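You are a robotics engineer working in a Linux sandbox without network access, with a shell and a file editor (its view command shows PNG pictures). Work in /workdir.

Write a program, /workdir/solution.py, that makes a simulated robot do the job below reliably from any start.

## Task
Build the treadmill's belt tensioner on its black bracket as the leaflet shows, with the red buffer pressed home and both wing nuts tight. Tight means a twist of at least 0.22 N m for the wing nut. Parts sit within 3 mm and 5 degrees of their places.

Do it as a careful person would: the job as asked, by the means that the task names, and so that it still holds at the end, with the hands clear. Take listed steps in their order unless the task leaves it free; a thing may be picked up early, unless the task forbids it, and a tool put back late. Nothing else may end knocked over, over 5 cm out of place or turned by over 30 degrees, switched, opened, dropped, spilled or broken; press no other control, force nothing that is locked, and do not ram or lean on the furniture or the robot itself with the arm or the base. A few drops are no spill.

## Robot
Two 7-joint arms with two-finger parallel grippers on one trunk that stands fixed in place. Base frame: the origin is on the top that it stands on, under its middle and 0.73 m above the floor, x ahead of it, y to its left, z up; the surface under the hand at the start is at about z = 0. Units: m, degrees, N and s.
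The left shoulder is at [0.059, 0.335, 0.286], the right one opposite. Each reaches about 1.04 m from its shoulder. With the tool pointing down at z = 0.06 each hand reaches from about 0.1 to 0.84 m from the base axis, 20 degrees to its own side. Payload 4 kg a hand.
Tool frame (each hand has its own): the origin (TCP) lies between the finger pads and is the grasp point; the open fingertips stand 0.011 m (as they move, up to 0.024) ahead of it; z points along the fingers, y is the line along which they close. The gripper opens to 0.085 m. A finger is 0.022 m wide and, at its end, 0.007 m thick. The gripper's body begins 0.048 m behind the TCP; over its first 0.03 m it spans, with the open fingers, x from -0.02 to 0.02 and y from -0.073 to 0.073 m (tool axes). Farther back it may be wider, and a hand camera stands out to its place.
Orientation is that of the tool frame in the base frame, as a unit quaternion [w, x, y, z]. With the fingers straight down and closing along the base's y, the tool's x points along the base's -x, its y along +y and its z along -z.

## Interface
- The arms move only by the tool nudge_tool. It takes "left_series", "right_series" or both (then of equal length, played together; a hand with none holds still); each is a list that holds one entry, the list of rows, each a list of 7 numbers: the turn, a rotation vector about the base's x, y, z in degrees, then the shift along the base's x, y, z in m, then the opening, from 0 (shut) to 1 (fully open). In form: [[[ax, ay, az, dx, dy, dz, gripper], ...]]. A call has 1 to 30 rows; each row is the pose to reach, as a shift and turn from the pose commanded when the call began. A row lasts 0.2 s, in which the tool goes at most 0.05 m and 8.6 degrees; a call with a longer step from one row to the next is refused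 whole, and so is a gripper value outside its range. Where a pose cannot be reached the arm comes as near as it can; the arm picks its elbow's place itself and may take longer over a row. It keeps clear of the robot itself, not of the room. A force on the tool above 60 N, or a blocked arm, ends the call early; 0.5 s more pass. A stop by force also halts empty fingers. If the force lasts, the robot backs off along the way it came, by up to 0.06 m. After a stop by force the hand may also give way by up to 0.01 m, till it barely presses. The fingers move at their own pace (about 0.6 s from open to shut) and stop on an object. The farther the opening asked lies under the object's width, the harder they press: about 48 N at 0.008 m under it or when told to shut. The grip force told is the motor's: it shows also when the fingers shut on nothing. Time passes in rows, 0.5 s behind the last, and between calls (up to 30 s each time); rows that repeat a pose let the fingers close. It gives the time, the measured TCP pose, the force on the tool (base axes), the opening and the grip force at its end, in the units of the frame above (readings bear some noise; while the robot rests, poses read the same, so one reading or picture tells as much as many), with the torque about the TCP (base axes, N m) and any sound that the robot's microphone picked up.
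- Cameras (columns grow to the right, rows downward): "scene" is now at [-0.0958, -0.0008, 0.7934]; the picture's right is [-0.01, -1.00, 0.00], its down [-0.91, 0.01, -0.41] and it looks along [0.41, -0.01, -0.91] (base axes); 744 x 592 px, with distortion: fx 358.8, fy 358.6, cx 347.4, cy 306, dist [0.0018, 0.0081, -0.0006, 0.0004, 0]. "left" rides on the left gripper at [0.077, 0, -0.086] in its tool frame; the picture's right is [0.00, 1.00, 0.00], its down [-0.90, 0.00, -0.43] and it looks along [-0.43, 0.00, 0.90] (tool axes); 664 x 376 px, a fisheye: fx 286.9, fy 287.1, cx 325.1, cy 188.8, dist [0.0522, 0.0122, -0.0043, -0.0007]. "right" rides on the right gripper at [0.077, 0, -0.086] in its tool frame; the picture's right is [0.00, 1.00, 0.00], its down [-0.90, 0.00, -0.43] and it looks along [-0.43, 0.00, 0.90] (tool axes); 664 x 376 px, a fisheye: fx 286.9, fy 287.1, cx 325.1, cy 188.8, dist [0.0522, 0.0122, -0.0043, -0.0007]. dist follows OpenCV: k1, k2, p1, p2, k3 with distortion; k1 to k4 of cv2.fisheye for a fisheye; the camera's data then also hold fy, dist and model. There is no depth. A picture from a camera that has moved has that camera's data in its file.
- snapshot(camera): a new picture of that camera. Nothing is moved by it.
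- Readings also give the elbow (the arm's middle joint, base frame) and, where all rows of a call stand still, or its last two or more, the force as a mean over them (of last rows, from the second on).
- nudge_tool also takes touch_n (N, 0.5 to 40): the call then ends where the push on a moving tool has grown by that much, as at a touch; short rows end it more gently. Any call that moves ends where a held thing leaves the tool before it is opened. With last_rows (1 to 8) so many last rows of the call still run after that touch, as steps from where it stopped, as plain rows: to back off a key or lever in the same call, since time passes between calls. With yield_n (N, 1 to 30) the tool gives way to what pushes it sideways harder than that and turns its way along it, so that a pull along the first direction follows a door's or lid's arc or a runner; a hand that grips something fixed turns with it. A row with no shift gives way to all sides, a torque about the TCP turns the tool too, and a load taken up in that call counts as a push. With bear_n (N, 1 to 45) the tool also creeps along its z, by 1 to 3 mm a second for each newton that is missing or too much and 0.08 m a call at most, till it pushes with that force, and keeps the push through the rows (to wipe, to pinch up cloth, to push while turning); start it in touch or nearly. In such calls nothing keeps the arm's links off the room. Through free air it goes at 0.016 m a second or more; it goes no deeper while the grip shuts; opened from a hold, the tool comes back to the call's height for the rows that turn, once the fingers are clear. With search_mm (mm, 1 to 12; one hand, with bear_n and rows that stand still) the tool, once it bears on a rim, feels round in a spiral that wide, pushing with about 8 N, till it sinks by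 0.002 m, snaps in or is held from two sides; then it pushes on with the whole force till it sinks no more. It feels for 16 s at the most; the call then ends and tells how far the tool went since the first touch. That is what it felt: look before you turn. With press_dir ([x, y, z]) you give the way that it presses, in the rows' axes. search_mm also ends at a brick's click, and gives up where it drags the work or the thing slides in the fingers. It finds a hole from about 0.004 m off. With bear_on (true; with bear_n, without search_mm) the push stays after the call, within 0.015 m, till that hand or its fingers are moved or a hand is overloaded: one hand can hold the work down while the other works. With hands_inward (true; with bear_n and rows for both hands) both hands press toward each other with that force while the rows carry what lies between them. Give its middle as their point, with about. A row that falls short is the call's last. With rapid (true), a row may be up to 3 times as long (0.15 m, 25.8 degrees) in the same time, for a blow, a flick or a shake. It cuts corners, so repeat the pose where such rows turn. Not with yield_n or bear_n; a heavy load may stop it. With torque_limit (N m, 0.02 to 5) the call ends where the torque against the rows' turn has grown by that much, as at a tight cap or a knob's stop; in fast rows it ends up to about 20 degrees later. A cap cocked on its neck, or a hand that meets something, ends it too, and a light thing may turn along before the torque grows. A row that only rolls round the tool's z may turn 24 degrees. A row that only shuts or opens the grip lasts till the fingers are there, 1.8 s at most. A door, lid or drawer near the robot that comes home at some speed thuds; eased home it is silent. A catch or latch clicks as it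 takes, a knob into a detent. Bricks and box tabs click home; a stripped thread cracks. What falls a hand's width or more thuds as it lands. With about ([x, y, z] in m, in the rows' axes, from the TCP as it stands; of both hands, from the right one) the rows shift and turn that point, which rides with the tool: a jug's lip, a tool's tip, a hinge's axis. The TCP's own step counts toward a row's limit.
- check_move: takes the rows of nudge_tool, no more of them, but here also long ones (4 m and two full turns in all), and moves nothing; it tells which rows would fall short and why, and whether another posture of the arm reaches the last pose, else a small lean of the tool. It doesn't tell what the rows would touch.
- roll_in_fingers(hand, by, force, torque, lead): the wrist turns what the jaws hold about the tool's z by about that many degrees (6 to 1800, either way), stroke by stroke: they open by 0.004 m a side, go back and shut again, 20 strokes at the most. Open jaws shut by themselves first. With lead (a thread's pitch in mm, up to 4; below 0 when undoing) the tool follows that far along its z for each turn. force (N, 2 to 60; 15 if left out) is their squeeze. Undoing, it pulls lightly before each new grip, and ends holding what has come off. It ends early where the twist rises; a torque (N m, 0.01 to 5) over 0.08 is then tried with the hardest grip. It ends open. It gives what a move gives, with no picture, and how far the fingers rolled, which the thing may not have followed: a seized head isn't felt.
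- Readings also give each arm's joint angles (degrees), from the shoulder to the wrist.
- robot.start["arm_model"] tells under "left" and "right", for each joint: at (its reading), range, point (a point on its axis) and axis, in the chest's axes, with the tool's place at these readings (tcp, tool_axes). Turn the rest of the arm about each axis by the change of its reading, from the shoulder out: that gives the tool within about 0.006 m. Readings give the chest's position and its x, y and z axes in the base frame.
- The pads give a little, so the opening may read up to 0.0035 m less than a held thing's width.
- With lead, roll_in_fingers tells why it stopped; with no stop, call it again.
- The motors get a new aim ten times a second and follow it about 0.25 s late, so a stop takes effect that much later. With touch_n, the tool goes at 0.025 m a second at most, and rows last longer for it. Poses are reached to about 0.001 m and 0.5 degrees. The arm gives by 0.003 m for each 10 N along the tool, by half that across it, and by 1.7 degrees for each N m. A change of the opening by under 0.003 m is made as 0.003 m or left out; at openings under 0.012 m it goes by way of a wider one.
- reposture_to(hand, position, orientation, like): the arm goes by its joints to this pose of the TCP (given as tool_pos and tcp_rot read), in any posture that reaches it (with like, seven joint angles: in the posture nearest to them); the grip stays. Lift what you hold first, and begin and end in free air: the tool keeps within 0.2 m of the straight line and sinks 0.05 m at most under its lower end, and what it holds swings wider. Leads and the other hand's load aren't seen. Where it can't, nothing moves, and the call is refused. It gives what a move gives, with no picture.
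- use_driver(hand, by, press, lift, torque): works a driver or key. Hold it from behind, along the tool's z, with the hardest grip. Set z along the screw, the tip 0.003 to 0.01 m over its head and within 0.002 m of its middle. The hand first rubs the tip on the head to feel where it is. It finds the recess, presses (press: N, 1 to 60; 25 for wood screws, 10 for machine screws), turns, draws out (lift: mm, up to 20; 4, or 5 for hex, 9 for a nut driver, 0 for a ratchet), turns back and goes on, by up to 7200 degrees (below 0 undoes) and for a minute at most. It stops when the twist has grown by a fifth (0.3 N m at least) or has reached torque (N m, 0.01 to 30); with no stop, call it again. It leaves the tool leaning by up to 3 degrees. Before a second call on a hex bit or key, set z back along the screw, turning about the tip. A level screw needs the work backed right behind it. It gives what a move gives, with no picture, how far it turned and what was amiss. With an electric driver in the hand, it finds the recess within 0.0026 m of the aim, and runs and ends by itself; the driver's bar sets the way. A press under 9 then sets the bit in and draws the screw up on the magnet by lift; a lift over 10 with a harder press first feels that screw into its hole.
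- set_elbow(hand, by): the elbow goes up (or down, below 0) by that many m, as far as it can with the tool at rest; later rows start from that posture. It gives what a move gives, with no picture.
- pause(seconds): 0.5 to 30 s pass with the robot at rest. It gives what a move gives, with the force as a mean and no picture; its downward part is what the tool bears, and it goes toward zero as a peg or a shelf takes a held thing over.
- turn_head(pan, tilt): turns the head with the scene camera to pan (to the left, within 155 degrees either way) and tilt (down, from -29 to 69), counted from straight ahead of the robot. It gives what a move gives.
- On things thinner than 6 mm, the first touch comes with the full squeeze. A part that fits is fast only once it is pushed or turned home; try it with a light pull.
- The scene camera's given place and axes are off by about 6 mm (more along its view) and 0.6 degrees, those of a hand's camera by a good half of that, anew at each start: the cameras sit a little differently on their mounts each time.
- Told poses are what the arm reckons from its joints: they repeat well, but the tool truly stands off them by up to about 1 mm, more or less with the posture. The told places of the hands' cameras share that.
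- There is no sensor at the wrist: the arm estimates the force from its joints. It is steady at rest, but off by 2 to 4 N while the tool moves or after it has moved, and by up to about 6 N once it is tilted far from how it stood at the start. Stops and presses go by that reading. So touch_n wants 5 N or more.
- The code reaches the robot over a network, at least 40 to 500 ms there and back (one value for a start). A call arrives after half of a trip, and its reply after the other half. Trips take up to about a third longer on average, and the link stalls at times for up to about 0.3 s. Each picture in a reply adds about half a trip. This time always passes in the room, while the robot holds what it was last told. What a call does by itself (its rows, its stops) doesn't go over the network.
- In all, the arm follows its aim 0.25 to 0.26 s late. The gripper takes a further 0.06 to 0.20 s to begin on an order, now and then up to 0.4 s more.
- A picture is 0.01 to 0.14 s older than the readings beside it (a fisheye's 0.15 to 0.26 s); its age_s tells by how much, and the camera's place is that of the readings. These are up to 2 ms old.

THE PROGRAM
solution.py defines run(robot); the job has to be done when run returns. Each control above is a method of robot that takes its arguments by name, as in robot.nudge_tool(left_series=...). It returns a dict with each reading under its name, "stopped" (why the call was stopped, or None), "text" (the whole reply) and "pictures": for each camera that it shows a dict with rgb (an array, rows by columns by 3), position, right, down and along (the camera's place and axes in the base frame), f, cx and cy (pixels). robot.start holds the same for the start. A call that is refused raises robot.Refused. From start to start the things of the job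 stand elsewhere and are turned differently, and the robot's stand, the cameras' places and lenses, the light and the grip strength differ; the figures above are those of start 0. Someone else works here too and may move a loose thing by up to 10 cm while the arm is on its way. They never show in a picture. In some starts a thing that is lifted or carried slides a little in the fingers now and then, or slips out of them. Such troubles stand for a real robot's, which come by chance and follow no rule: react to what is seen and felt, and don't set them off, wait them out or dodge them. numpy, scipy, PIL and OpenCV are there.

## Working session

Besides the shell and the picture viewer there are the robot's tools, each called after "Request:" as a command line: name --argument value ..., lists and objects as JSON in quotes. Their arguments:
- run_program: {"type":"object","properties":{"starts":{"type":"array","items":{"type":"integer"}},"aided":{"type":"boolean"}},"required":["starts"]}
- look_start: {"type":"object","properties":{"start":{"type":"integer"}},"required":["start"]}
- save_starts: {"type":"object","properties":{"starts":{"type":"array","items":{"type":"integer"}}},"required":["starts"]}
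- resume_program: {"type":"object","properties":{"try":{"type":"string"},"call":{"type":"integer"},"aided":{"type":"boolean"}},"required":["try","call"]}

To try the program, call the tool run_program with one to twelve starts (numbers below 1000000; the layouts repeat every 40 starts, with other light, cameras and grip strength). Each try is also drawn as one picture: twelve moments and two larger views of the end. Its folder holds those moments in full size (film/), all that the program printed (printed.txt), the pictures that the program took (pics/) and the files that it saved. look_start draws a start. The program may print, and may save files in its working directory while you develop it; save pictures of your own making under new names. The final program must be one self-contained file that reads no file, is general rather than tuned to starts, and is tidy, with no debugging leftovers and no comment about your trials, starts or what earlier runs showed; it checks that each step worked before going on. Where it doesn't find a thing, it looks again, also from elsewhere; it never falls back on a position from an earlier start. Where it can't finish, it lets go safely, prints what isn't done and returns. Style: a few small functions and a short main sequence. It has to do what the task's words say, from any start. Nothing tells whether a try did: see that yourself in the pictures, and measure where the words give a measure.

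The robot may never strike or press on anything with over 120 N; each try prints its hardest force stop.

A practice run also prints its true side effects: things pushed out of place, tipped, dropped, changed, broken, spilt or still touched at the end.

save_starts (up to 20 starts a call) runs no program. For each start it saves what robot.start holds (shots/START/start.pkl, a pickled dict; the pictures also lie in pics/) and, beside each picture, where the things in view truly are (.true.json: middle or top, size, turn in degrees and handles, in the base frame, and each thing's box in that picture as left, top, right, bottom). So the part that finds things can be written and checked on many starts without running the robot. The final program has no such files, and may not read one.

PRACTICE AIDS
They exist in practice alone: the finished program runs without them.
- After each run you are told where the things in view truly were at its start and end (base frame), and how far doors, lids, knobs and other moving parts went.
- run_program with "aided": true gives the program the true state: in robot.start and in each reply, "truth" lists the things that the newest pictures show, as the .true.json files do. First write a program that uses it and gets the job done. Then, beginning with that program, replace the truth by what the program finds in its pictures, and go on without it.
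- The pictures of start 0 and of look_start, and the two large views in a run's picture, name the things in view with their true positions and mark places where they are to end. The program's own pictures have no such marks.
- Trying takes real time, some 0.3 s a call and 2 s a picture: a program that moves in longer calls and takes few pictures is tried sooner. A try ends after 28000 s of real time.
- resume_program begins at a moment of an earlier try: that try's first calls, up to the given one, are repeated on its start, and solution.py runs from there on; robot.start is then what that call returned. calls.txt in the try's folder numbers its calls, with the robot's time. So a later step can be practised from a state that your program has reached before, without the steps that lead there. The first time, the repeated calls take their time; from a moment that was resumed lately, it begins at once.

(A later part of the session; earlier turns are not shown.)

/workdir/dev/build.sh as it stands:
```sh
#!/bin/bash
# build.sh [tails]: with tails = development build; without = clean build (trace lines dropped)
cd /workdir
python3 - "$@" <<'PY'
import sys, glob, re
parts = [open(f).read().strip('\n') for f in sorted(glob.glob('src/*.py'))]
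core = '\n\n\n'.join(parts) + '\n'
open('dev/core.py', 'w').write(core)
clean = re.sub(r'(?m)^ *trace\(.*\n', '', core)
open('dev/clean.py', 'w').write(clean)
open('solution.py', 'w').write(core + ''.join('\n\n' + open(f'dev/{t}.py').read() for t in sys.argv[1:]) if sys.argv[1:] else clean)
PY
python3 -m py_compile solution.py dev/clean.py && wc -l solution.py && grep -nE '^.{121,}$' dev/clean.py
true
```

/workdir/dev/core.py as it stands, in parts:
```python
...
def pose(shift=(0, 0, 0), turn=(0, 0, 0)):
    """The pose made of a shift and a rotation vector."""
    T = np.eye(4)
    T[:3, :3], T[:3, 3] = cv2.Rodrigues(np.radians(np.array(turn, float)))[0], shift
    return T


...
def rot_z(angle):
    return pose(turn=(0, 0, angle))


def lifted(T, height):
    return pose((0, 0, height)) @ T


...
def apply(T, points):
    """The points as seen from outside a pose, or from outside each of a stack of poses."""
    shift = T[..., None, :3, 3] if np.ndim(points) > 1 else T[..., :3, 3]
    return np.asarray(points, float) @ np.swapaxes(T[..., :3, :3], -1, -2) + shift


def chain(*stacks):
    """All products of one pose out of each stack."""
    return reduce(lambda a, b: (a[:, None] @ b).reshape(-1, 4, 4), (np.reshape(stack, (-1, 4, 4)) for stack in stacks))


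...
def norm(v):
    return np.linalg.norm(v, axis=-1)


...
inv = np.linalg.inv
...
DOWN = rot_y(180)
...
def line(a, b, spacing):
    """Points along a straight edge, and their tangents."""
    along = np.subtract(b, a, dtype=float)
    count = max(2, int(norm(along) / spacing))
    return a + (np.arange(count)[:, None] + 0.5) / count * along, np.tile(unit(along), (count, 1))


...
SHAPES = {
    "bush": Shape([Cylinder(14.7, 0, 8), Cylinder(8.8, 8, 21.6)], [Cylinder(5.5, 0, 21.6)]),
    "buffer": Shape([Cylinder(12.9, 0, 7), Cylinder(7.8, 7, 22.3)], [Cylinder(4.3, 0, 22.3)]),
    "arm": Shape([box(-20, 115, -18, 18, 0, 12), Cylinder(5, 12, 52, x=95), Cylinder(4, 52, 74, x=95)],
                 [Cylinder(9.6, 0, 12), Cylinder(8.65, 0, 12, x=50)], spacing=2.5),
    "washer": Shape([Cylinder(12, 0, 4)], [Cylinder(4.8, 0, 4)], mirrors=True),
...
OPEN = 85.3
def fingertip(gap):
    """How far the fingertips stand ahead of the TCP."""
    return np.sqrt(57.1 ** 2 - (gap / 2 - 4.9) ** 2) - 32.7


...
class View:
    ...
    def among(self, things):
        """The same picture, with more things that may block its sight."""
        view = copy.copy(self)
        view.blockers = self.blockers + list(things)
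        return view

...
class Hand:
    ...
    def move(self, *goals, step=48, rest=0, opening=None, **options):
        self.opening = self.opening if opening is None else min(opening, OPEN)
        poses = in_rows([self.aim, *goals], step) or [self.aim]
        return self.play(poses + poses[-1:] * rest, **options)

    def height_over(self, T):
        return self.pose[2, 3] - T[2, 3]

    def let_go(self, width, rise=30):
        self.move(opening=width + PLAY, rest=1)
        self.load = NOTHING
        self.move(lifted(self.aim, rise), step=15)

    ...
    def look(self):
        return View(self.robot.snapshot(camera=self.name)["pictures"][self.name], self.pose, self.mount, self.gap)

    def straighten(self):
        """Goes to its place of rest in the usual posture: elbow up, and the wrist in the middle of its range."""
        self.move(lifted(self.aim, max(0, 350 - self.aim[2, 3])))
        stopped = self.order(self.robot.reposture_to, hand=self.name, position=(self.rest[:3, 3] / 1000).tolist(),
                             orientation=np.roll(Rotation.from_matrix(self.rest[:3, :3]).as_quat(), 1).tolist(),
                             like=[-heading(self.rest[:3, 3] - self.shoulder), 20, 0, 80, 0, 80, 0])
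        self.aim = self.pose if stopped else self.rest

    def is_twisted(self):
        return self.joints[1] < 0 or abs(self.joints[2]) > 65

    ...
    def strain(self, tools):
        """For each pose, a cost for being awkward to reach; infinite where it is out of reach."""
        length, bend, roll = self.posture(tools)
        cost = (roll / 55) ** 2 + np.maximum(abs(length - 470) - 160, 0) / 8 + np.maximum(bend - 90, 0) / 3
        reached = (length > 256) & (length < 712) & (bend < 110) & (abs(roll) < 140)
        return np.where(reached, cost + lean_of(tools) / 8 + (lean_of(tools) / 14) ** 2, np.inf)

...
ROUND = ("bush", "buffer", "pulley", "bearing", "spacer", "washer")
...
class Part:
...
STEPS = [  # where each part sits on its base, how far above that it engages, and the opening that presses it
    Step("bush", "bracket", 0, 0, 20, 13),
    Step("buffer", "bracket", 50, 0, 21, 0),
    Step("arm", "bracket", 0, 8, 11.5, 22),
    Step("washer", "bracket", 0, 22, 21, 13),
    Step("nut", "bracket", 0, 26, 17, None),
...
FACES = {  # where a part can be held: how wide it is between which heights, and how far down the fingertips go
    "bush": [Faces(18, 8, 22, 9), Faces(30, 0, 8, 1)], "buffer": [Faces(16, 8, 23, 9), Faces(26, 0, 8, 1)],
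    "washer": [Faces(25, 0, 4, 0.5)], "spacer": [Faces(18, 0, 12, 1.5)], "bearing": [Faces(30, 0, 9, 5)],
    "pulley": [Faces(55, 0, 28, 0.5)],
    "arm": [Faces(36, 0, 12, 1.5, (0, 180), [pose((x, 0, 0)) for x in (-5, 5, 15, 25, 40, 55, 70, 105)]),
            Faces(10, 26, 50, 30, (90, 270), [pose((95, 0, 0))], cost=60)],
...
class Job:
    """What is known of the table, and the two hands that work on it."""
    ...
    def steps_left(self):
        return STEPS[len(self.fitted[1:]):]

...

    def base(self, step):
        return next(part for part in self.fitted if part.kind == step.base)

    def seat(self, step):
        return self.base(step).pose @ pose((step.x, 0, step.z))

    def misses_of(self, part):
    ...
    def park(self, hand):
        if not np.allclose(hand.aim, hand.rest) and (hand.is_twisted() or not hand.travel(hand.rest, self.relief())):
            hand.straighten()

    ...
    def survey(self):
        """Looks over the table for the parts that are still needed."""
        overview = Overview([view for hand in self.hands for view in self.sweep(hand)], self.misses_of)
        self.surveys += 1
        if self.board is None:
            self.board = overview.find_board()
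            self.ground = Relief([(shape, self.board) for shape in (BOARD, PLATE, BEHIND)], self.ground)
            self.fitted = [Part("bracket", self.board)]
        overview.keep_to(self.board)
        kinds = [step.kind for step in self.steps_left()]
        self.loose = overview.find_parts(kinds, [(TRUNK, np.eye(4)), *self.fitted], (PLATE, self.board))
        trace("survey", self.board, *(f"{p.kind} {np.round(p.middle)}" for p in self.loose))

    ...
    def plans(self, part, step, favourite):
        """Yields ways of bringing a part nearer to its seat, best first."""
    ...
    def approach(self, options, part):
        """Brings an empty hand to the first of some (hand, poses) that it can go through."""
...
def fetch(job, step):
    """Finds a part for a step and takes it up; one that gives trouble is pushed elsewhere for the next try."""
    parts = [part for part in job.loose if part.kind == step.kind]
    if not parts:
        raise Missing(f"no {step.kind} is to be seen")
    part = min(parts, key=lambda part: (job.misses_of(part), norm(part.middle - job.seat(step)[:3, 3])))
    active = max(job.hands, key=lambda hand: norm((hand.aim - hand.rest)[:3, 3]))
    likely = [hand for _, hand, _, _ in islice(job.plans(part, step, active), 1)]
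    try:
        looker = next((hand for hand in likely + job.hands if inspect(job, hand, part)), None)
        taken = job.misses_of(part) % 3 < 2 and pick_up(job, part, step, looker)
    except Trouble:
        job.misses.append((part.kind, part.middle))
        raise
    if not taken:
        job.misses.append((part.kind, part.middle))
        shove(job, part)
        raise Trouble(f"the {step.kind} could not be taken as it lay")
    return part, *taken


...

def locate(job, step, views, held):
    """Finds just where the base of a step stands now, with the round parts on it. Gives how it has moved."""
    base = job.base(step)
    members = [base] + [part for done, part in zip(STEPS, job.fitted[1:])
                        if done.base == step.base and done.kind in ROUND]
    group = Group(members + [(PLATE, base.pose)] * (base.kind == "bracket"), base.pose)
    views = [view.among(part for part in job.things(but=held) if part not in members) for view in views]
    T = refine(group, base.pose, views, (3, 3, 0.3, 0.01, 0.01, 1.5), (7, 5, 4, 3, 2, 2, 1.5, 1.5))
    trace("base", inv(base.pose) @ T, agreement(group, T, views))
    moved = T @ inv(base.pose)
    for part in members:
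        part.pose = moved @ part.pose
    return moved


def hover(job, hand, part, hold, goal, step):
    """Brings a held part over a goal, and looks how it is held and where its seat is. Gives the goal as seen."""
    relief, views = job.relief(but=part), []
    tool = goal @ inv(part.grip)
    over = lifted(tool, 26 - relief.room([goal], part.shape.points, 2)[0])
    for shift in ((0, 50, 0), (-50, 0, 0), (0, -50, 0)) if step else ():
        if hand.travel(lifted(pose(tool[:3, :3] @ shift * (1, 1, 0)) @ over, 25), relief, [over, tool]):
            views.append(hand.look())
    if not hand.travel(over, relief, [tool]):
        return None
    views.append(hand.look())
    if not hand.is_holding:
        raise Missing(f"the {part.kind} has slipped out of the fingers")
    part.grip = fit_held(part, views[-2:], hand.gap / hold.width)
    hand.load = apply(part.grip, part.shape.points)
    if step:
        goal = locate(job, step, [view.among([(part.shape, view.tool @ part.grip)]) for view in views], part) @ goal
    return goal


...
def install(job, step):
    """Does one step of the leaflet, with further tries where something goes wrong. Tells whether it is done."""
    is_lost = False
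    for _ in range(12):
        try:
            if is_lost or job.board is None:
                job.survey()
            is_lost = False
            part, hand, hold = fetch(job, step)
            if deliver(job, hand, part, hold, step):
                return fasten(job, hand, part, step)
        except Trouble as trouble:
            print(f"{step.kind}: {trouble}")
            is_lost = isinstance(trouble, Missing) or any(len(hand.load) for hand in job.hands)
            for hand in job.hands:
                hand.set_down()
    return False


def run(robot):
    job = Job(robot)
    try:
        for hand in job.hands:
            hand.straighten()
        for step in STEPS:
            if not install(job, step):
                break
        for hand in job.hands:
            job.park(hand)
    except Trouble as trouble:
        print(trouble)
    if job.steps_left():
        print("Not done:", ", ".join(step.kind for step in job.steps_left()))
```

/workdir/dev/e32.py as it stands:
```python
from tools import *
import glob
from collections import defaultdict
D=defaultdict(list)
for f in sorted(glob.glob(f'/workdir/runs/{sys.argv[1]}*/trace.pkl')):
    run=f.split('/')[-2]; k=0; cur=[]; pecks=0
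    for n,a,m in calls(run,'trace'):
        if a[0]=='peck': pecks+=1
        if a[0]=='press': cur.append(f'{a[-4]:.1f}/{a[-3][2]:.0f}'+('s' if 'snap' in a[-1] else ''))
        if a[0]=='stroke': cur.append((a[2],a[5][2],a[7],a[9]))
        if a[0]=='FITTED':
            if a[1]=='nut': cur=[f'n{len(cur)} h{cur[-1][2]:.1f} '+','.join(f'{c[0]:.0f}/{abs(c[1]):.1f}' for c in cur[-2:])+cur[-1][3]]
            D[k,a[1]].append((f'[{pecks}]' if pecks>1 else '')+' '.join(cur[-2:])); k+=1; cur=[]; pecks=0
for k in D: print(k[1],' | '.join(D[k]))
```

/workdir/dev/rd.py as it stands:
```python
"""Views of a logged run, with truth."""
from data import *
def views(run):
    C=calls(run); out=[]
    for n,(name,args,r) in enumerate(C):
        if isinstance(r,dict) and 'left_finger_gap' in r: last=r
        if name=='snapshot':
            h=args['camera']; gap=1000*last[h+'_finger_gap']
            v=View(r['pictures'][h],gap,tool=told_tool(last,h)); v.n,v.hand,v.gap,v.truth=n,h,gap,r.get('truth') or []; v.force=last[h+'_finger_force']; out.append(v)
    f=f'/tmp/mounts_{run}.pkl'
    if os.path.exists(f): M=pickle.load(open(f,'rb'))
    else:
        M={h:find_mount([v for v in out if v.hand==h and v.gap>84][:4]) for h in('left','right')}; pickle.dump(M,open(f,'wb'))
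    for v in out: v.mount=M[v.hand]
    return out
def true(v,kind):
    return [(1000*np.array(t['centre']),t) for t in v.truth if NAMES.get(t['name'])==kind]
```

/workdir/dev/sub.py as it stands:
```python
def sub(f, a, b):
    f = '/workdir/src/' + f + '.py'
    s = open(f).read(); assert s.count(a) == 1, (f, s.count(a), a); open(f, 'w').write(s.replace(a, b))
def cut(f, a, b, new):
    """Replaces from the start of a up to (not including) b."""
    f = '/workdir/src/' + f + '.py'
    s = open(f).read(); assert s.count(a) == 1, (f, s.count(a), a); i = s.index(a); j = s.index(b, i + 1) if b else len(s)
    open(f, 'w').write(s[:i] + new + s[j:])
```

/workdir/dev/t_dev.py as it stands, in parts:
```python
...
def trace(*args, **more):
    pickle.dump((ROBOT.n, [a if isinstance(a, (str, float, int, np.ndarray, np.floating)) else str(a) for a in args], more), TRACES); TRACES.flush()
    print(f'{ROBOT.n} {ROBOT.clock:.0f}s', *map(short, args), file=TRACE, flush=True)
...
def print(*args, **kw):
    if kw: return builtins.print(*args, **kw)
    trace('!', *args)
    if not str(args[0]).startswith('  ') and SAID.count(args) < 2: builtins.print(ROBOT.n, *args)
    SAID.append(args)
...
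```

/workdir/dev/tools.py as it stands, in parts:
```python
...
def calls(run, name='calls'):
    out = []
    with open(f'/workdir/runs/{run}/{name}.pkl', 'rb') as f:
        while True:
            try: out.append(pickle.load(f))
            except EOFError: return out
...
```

```bash
cd /workdir/dev; ls ../runs/026_start218 ../runs/026_start218/film; ./py e32.py 026 | grep '^nut' | cut -c1-900; cat > e52.py <<'E'
from tools import *
import glob
for f in sorted(glob.glob('/workdir/runs/026*/calls.pkl')):
    run=f.split('/')[-2]; C=calls(run); L={}
    for n,(name,args,r) in enumerate(C):
        if isinstance(r,dict):
            for t in r.get('truth') or []: L[t['name']]=t
    b=L['tensioner bracket']; a=L['swing arm']; p=L['idler pulley']
    B=pose(1000*np.array(b['centre']),(0,0,b['yaw']))
    print(run,b['yaw'],a['yaw'],'arm',apply(inv(B),1000*np.array(a['centre'])),'pulley',apply(inv(B),1000*np.array(p['centre'])),{r.get('heard') for _,_,r in C if isinstance(r,dict)})
print(b,a)
E
./py e52.py
```

```text
../runs/026_start218:
calls.pkl
calls.txt
film
film.png
pics
printed.txt
solution.py
trace.pkl
trace.txt

../runs/026_start218/film:
00_0s.png
01_78s.png
02_114s.png
03_180s.png
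04_290s.png
05_424s.png
06_653s.png
07_849s.png
08_1045s.png
09_1289s.png
10_1505s.png
11_1762s.png
nut n15 h-0.6 99/0.1,21/0.2 | [7]n14 h-0.6 126/0.1,2/0.1 | n14 h-0.7 134/0.1,5/0.1 | n14 h-0.6 127/0.1,4/0.3 | n14 h-0.6 129/0.1,13/0.1 | n14 h-0.6 130/0.3,6/0.3 | n15 h-0.7 133/0.0,1/0.1 | [4]n14 h-0.7 129/0.1,5/0.3 | n14 h-0.6 132/0.2,8/0.2 | n14 h-0.6 130/0.1,9/0.1 | n15 h-0.7 46/0.2,1/0.4 | [5]n14 h-0.6 137/0.2,4/0.2
nut n14 h0.4 119/0.2,0/0.2 | n14 h0.4 118/0.0,1/0.0 | [3]n14 h0.4 111/0.3,0/0.5 | [3]n14 h0.4 116/0.2,3/0.4 | [3]n14 h0.4 112/0.2,5/0.2 | [3]n14 h0.2 109/0.2,1/0.2 | [3]n14 h0.4 118/0.2,-0/0.5 | n14 h0.4 116/0.1,1/0.2 | [6]n14 h0.4 125/0.2,5/0.2 | [3]n14 h0.4 88/0.1,3/0.1 | n14 h0.4 113/0.2,1/0.4 | n14 h0.4 124/0.0,1/0.2
026_start162 -91.0 -93.0 arm [-7.   -0.12 27.  ] pulley [41.05 -2.28 28.  ] {None, 'snap'}
026_start180 -91.0 -92.0 arm [-8.   -0.14 27.  ] pulley [39.01 -0.32 28.  ] {None, 'snap'}
026_start188 -90.0 -92.0 arm [-7.  0. 27.] pulley [40. -2. 28.] {None, 'snap'}
026_start218 -91.0 -93.0 arm [-6.98 -1.12 27.  ] pulley [41.05 -2.28 28.  ] {None, 'snap'}
026_start235 -90.0 -91.0 arm [-7.  0. 27.] pulley [41. -1. 28.] {None, 'snap'}
026_start236 -91.0 -92.0 arm [-6.98 -1.12 27.  ] pulley [41.03 -1.28 28.  ] {None, 'snap'}
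026_start240 -90.0 -93.0 arm [-7.  0. 27.] pulley [40. -2. 28.] {None, 'snap'}
026_start243 -90.0 -92.0 arm [-7.  0. 27.] pulley [40. -2. 28.] {None, 'snap'}
026_start247 -90.0 -91.0 arm [-7.  0. 27.] pulley [40. -1. 28.] {None, 'snap'}
026_start253 -91.0 -93.0 arm [-7.   -0.12 27.  ] pulley [40.03 -1.3  28.  ] {None, 'snap', 'thud'}
026_start263 -90.0 -91.0 arm [-7. -1. 27.] pulley [40. -2. 28.] {None, 'snap'}
026_start279 -90.0 -92.0 arm [-8.  0. 27.] pulley [40. -1. 28.] {None, 'snap'}
{'name': 'tensioner bracket', 'centre': [0.251, -0.15, 0.035], 'size': [0.19, 0.1, 0.051], 'yaw': -90.0, 'tilt': 0, 'foot_top_z': [0.009, 0.06]} {'name': 'swing arm', 'centre': [0.251, -0.142, 0.062], 'size': [0.135, 0.036, 0.074], 'yaw': -92.0, 'tilt': 0, 'foot_top_z': [0.025, 0.099]}
```

View /workdir/runs/026_start218/film.png

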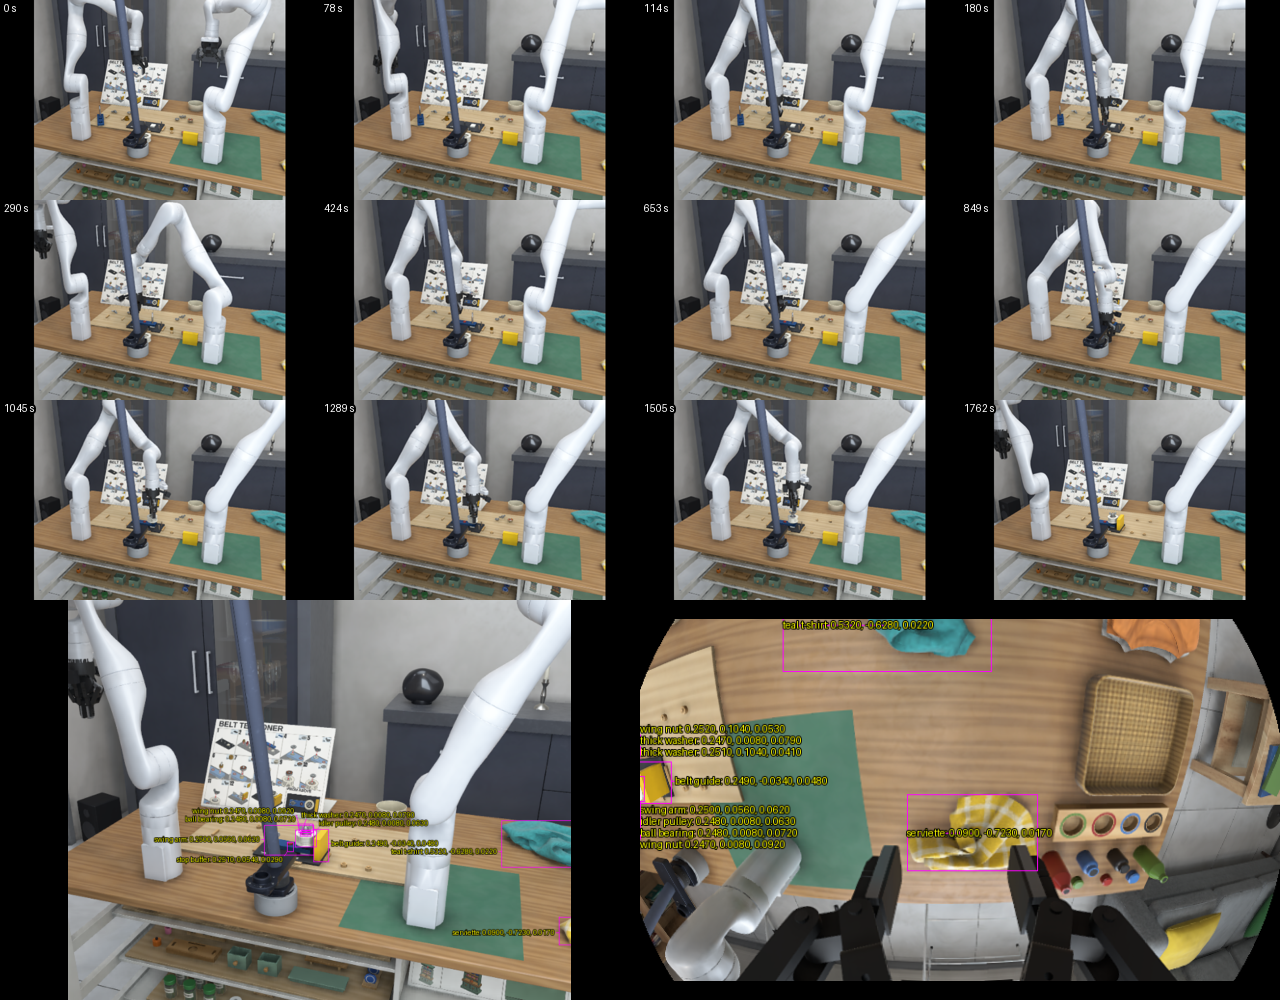

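```bash
cd /workdir/dev; cat > e53.py <<'E'
from tools import *
import glob
for f in sorted(glob.glob(f'/workdir/runs/{sys.argv[1]}*/calls.pkl')):
    run=f.split('/')[-2]; C=calls(run); L={}; marks={n:a[1] for n,a,m in calls(run,'trace') if a[0]=='FITTED'}; out=[]; k=0
    for n,(name,args,r) in enumerate(C):
        if isinstance(r,dict):
            for t in r.get('truth') or []: L[t['name']]=t
        if n in marks:
            k+=1
            if k in (4,6,9,10,11,12):
                b=L['tensioner bracket']; a=L['swing arm']; p=L['idler pulley']
                B=pose(1000*np.array(b['centre']),(0,0,b['yaw']))
                out.append(f"{marks[n][:3]} {b['yaw']+90:.0f},{a['yaw']+90:.0f}"+(f" {apply(inv(B),1000*np.array(p['centre']))[1]:.1f}" if k>8 else ''))
    print(run[9:],' | '.join(out))
E
./py e53.py 026; ./py e53.py 025
```

```text
162 was 0,0 | spa 0,-1 | bea 0,-1 -1.0 | was 0,-1 -1.0 | nut -1,-3 -2.3 | gui -1,-3 -2.3
180 was 0,1 | spa 0,1 | bea 0,1 2.0 | was 0,1 2.0 | nut -1,-2 -0.3 | gui -1,-2 -0.3
188 was 0,-1 | spa 0,-1 | bea 0,0 1.0 | was 0,0 1.0 | nut 0,-2 -2.0 | gui 0,-2 -2.0
218 was 0,0 | spa 0,0 | bea 0,-1 -1.0 | was 0,-1 -1.0 | nut -1,-3 -3.3 | gui -1,-3 -2.3
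235 was 0,-1 | spa 0,-1 | bea 0,0 0.0 | was 0,0 0.0 | nut 0,-1 -1.0 | gui 0,-1 -1.0
236 was 0,0 | spa 0,0 | bea 0,0 0.0 | was 0,0 0.0 | nut -1,-2 -1.3 | gui -1,-2 -1.3
240 was 0,0 | spa 0,0 | bea 0,-1 1.0 | was 0,-1 1.0 | nut 0,-3 -2.0 | gui 0,-3 -2.0
243 was 0,-1 | spa 0,-1 | bea 0,0 1.0 | was 0,0 1.0 | nut 0,-2 -2.0 | gui 0,-2 -2.0
247 was 0,0 | spa 0,0 | bea 0,0 1.0 | was 0,0 1.0 | nut 0,-1 -1.0 | gui 0,-1 -1.0
253 was 0,0 | spa 0,0 | bea 0,0 0.0 | was 0,0 1.0 | nut -1,-3 -1.3 | gui -1,-3 -1.3
263 was 0,0 | spa 0,0 | bea 0,0 1.0 | was 0,0 1.0 | nut 0,-1 -1.0 | gui 0,-1 -2.0
279 was 0,0 | spa 0,0 | bea 0,0 1.0 | was 0,0 1.0 | nut 0,-2 -2.0 | gui 0,-2 -1.0
202 was 0,-1 | spa 0,-1 | bea 0,0 0.0 | was 0,0 0.0 | nut 0,-2 -2.0 | gui 0,-1 -2.0
212 was 0,0 | spa 0,0 | bea 0,0 1.0 | was 0,0 1.0 | nut -1,-3 -3.3 | gui -1,-3 -3.3
220 was 0,0 | spa 0,0 | bea 0,0 -1.0 | was 0,0 -1.0 | nut -1,-3 -2.3 | gui -1,-3 -2.3
229 was 0,-1 | spa 0,0 | bea 0,0 0.0 | was 0,0 0.0 | nut -1,-3 -1.3 | gui -1,-3 -1.3
230 was 0,-1 | spa 0,-1 | bea 0,-1 0.0 | was 0,-1 -1.0 | nut 0,-2 -2.0 | gui 0,-2 -2.0
231 was 0,0 | spa 0,0 | bea 0,0 0.0 | was 0,0 0.0 | nut -1,-3 -1.3 | gui -1,-3 -2.3
232 was 0,-1 | spa 0,-1 | bea 0,0 1.0 | was 0,0 1.0 | nut -1,-2 -1.3 | gui -1,-2 -1.3
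234 was 0,0 | spa 0,1 | bea 0,2 2.0 | was 0,2 2.0 | nut 0,-2 -1.0 | gui 0,-2 -1.0
235 was 0,-4 | spa 0,-4 | bea 0,-3 -5.0 | was 0,-3 -5.0
236 
237 was 0,0 | spa 0,0 | bea 0,1 1.0 | was 0,0 1.0 | nut 0,-1 -2.0 | gui 0,-1 -2.0
238 was 0,0 | spa 0,-1 | bea 0,-1 -1.0 | was 0,-1 -1.0 | nut 0,-2 -3.0 | gui 0,-2 -3.0
```

```bash
cd /workdir/dev; cat > p4.py <<'E'
from sub import *
sub('j_table', '''        """Looks over the table for the parts that are still needed."""
''', '''        """Looks over the table for the parts that are still needed."""
        for hand in self.hands if self.board is None else ():
            hand.straighten()
''')
sub('g_hand', 'return self.joints[1] < 0 or abs(self.joints[2]) > 65', 'return self.joints[1] < 0 or abs(self.joints[2]) > 65 or self.joints[5] < -20')
sub('j_table', '''    def base(self, step):
        return next(part for part in self.fitted if part.kind == step.base)

    def seat(self, step):
        return self.base(step).pose @ pose((step.x, 0, step.z))
''', '''    def base(self, kind):
        return next(part for part in self.fitted if part.kind == kind)

    def seat(self, step):
        return self.base(step.base).pose @ pose((step.x, 0, step.z))

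    def active_hand(self):
        return max(self.hands, key=lambda hand: norm((hand.aim - hand.rest)[:3, 3]))
''')
sub('k_take', '''    active = max(job.hands, key=lambda hand: norm((hand.aim - hand.rest)[:3, 3]))
    likely = [hand for _, hand, _, _ in islice(job.plans(part, step, active), 1)]
''', '''    likely = [hand for _, hand, _, _ in islice(job.plans(part, step, job.active_hand()), 1)]
''')
cut('l_place', 'def locate(', '    group = Group', '''def locate(job, base, views, held=None):
    """Finds just where the bracket or the arm stands now, with the round parts on it. Gives how it has moved."""
    members = [base] + [part for step, part in zip(STEPS, job.fitted[1:])
                        if step.base == base.kind and step.kind in ROUND]
''')
sub('l_place', '''        goal = locate(job, step, [view.among([(part.shape, view.tool @ part.grip)]) for view in views], part) @ goal
''', '''        views = [view.among([(part.shape, view.tool @ part.grip)]) for view in views]
        goal = locate(job, job.base(step.base), views, part) @ goal
''')
cut('n_main', 'def run(robot):', None, '''def centre_arm(job):
    """Tightening the last nut swings the arm aside; closing the fingers across the pulley brings it back in line."""
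    bracket, arm, pulley = (job.base(kind) for kind in ("bracket", "arm", "pulley"))
    width, axle = FACES["pulley"][0].width, (95, 0, 0)
    tools = chain(bracket.pose, pose(axle), pose((0, 0, 52 + fingertip(width))), [DOWN, rot_z(180) @ DOWN])
    options = sorted(product(job.hands, tools), key=lambda option: option[0].strain(option[1]))
    hand, (tool,) = job.approach([(hand, (lifted(T, 60), T)) for hand, T in options], pulley)
    for _ in range(4):
        hand.move(opening=OPEN, rest=3)
        views = [hand.look()]
        tool = locate(job, bracket, views) @ tool
        locate(job, arm, views)
        aside = apply(inv(bracket.pose) @ arm.pose, axle)[1]
        trace("centre", hand.name, aside)
        if abs(aside) < 0.8:
            return
        if not hand.move(pose(-0.3 * aside * bracket.pose[:3, 1]) @ tool, step=4, touch_n=9):
            hand.move(opening=width - 2, rest=2)
        hand.let_go(width, 60 - hand.height_over(tool))
    print(f"The pulley stands {abs(aside):.1f} mm off the middle of the bracket.")


def assemble(job):
    if all(install(job, step) for step in STEPS):
        centre_arm(job)


def withdraw(job):
    for hand in job.hands:
        job.park(hand)


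def run(robot):
    job = Job(robot)
    for stage in (assemble, withdraw):
        try:
            stage(job)
        except Trouble as trouble:
            print(trouble)
    if job.steps_left():
        print("Not done:", ", ".join(step.kind for step in job.steps_left()))
''')
sub('n_main', 'for _ in range(12):', 'for _ in range(16):')
E
python3 p4.py && ./build.sh t_log t_dev; grep -n "\.base(" ../src/*.py | cut -c1-140; cat > e54.py <<'E'
"""Offline check of the arm-to-bracket measure, from single pictures taken with the guide in the hand."""
from rd import *
import glob
for f in sorted(glob.glob('/workdir/runs/026*/calls.pkl')):
    run=f.split('/')[-2]; Tr=calls(run,'trace'); V=views(run); m=[m for c,a,m in Tr if a[0]=='fetch'][-1]
    n,a,h=[(c,a,m) for c,a,m in Tr if a[0]=='held'][-1]; out=[]
    class R: start=calls(run)[0][2]
    for v in [v for v in V if v.n<=n][-4:]:
        job=Job(R); job.fitted=[Part(k,T) for k,T in m['fitted']]; vs=[v.among([(SHAPES['guide'],v.tool@h['grip'])])]
        b,arm=job.base('bracket'),job.base('arm'); locate(job,b,vs); locate(job,arm,vs)
        out.append(apply(inv(b.pose)@arm.pose,(95,0,0))[1])
    print(run,np.array(out))
E
export OMP_NUM_THREADS=1; timeout 550 ./py e54.py
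```

```text
1682 solution.py
../src/j_table.py:31:        return self.base(step.base).pose @ pose((step.x, 0, step.z))
../src/l_place.py:38:        goal = locate(job, job.base(step.base), views, part) @ goal
../src/n_main.py:24:    bracket, arm, pulley = (job.base(kind) for kind in ("bracket", "arm", "pulley"))
026_start162 [-1.33 -1.5  -2.5  -1.96]
026_start180 [-0.07 -1.04 -0.47  1.56]
026_start188 [-0.87 -2.75 -2.46 -0.2 ]
026_start218 [-2.09 -2.51 -2.7  -0.28]
026_start235 [-0.84 -1.69 -1.62  0.21]
026_start236 [-0.78 -1.6  -1.93 -0.04]
026_start240 [-1.77 -2.21 -2.71 -1.45]
026_start243 [-1.75 -2.3  -2.6   1.01]
026_start247 [-0.03 -1.01 -1.55 -0.03]
026_start253 [-0.87 -1.17 -1.83 -1.27]
026_start263 [-0.72 -1.37 -1.6   0.09]
026_start279 [-0.45 -1.9  -1.71  0.36]
```

```bash
cd /workdir/dev; export OMP_NUM_THREADS=1; ./py smoke.py 63 | tail -3; tail -3 /tmp/smoke/trace.txt; ./py smoke.py 77 | tail -3; cd ..; cp -r src bak/src_ctx10c
```

```text
fitted 12
661 0s base <0.0,0.0,0.0 0.0,0.0,0.0> 0.80
661 0s centre right 0.00
663 0s end real 43.91 cpu 44.72
fitted 12
```

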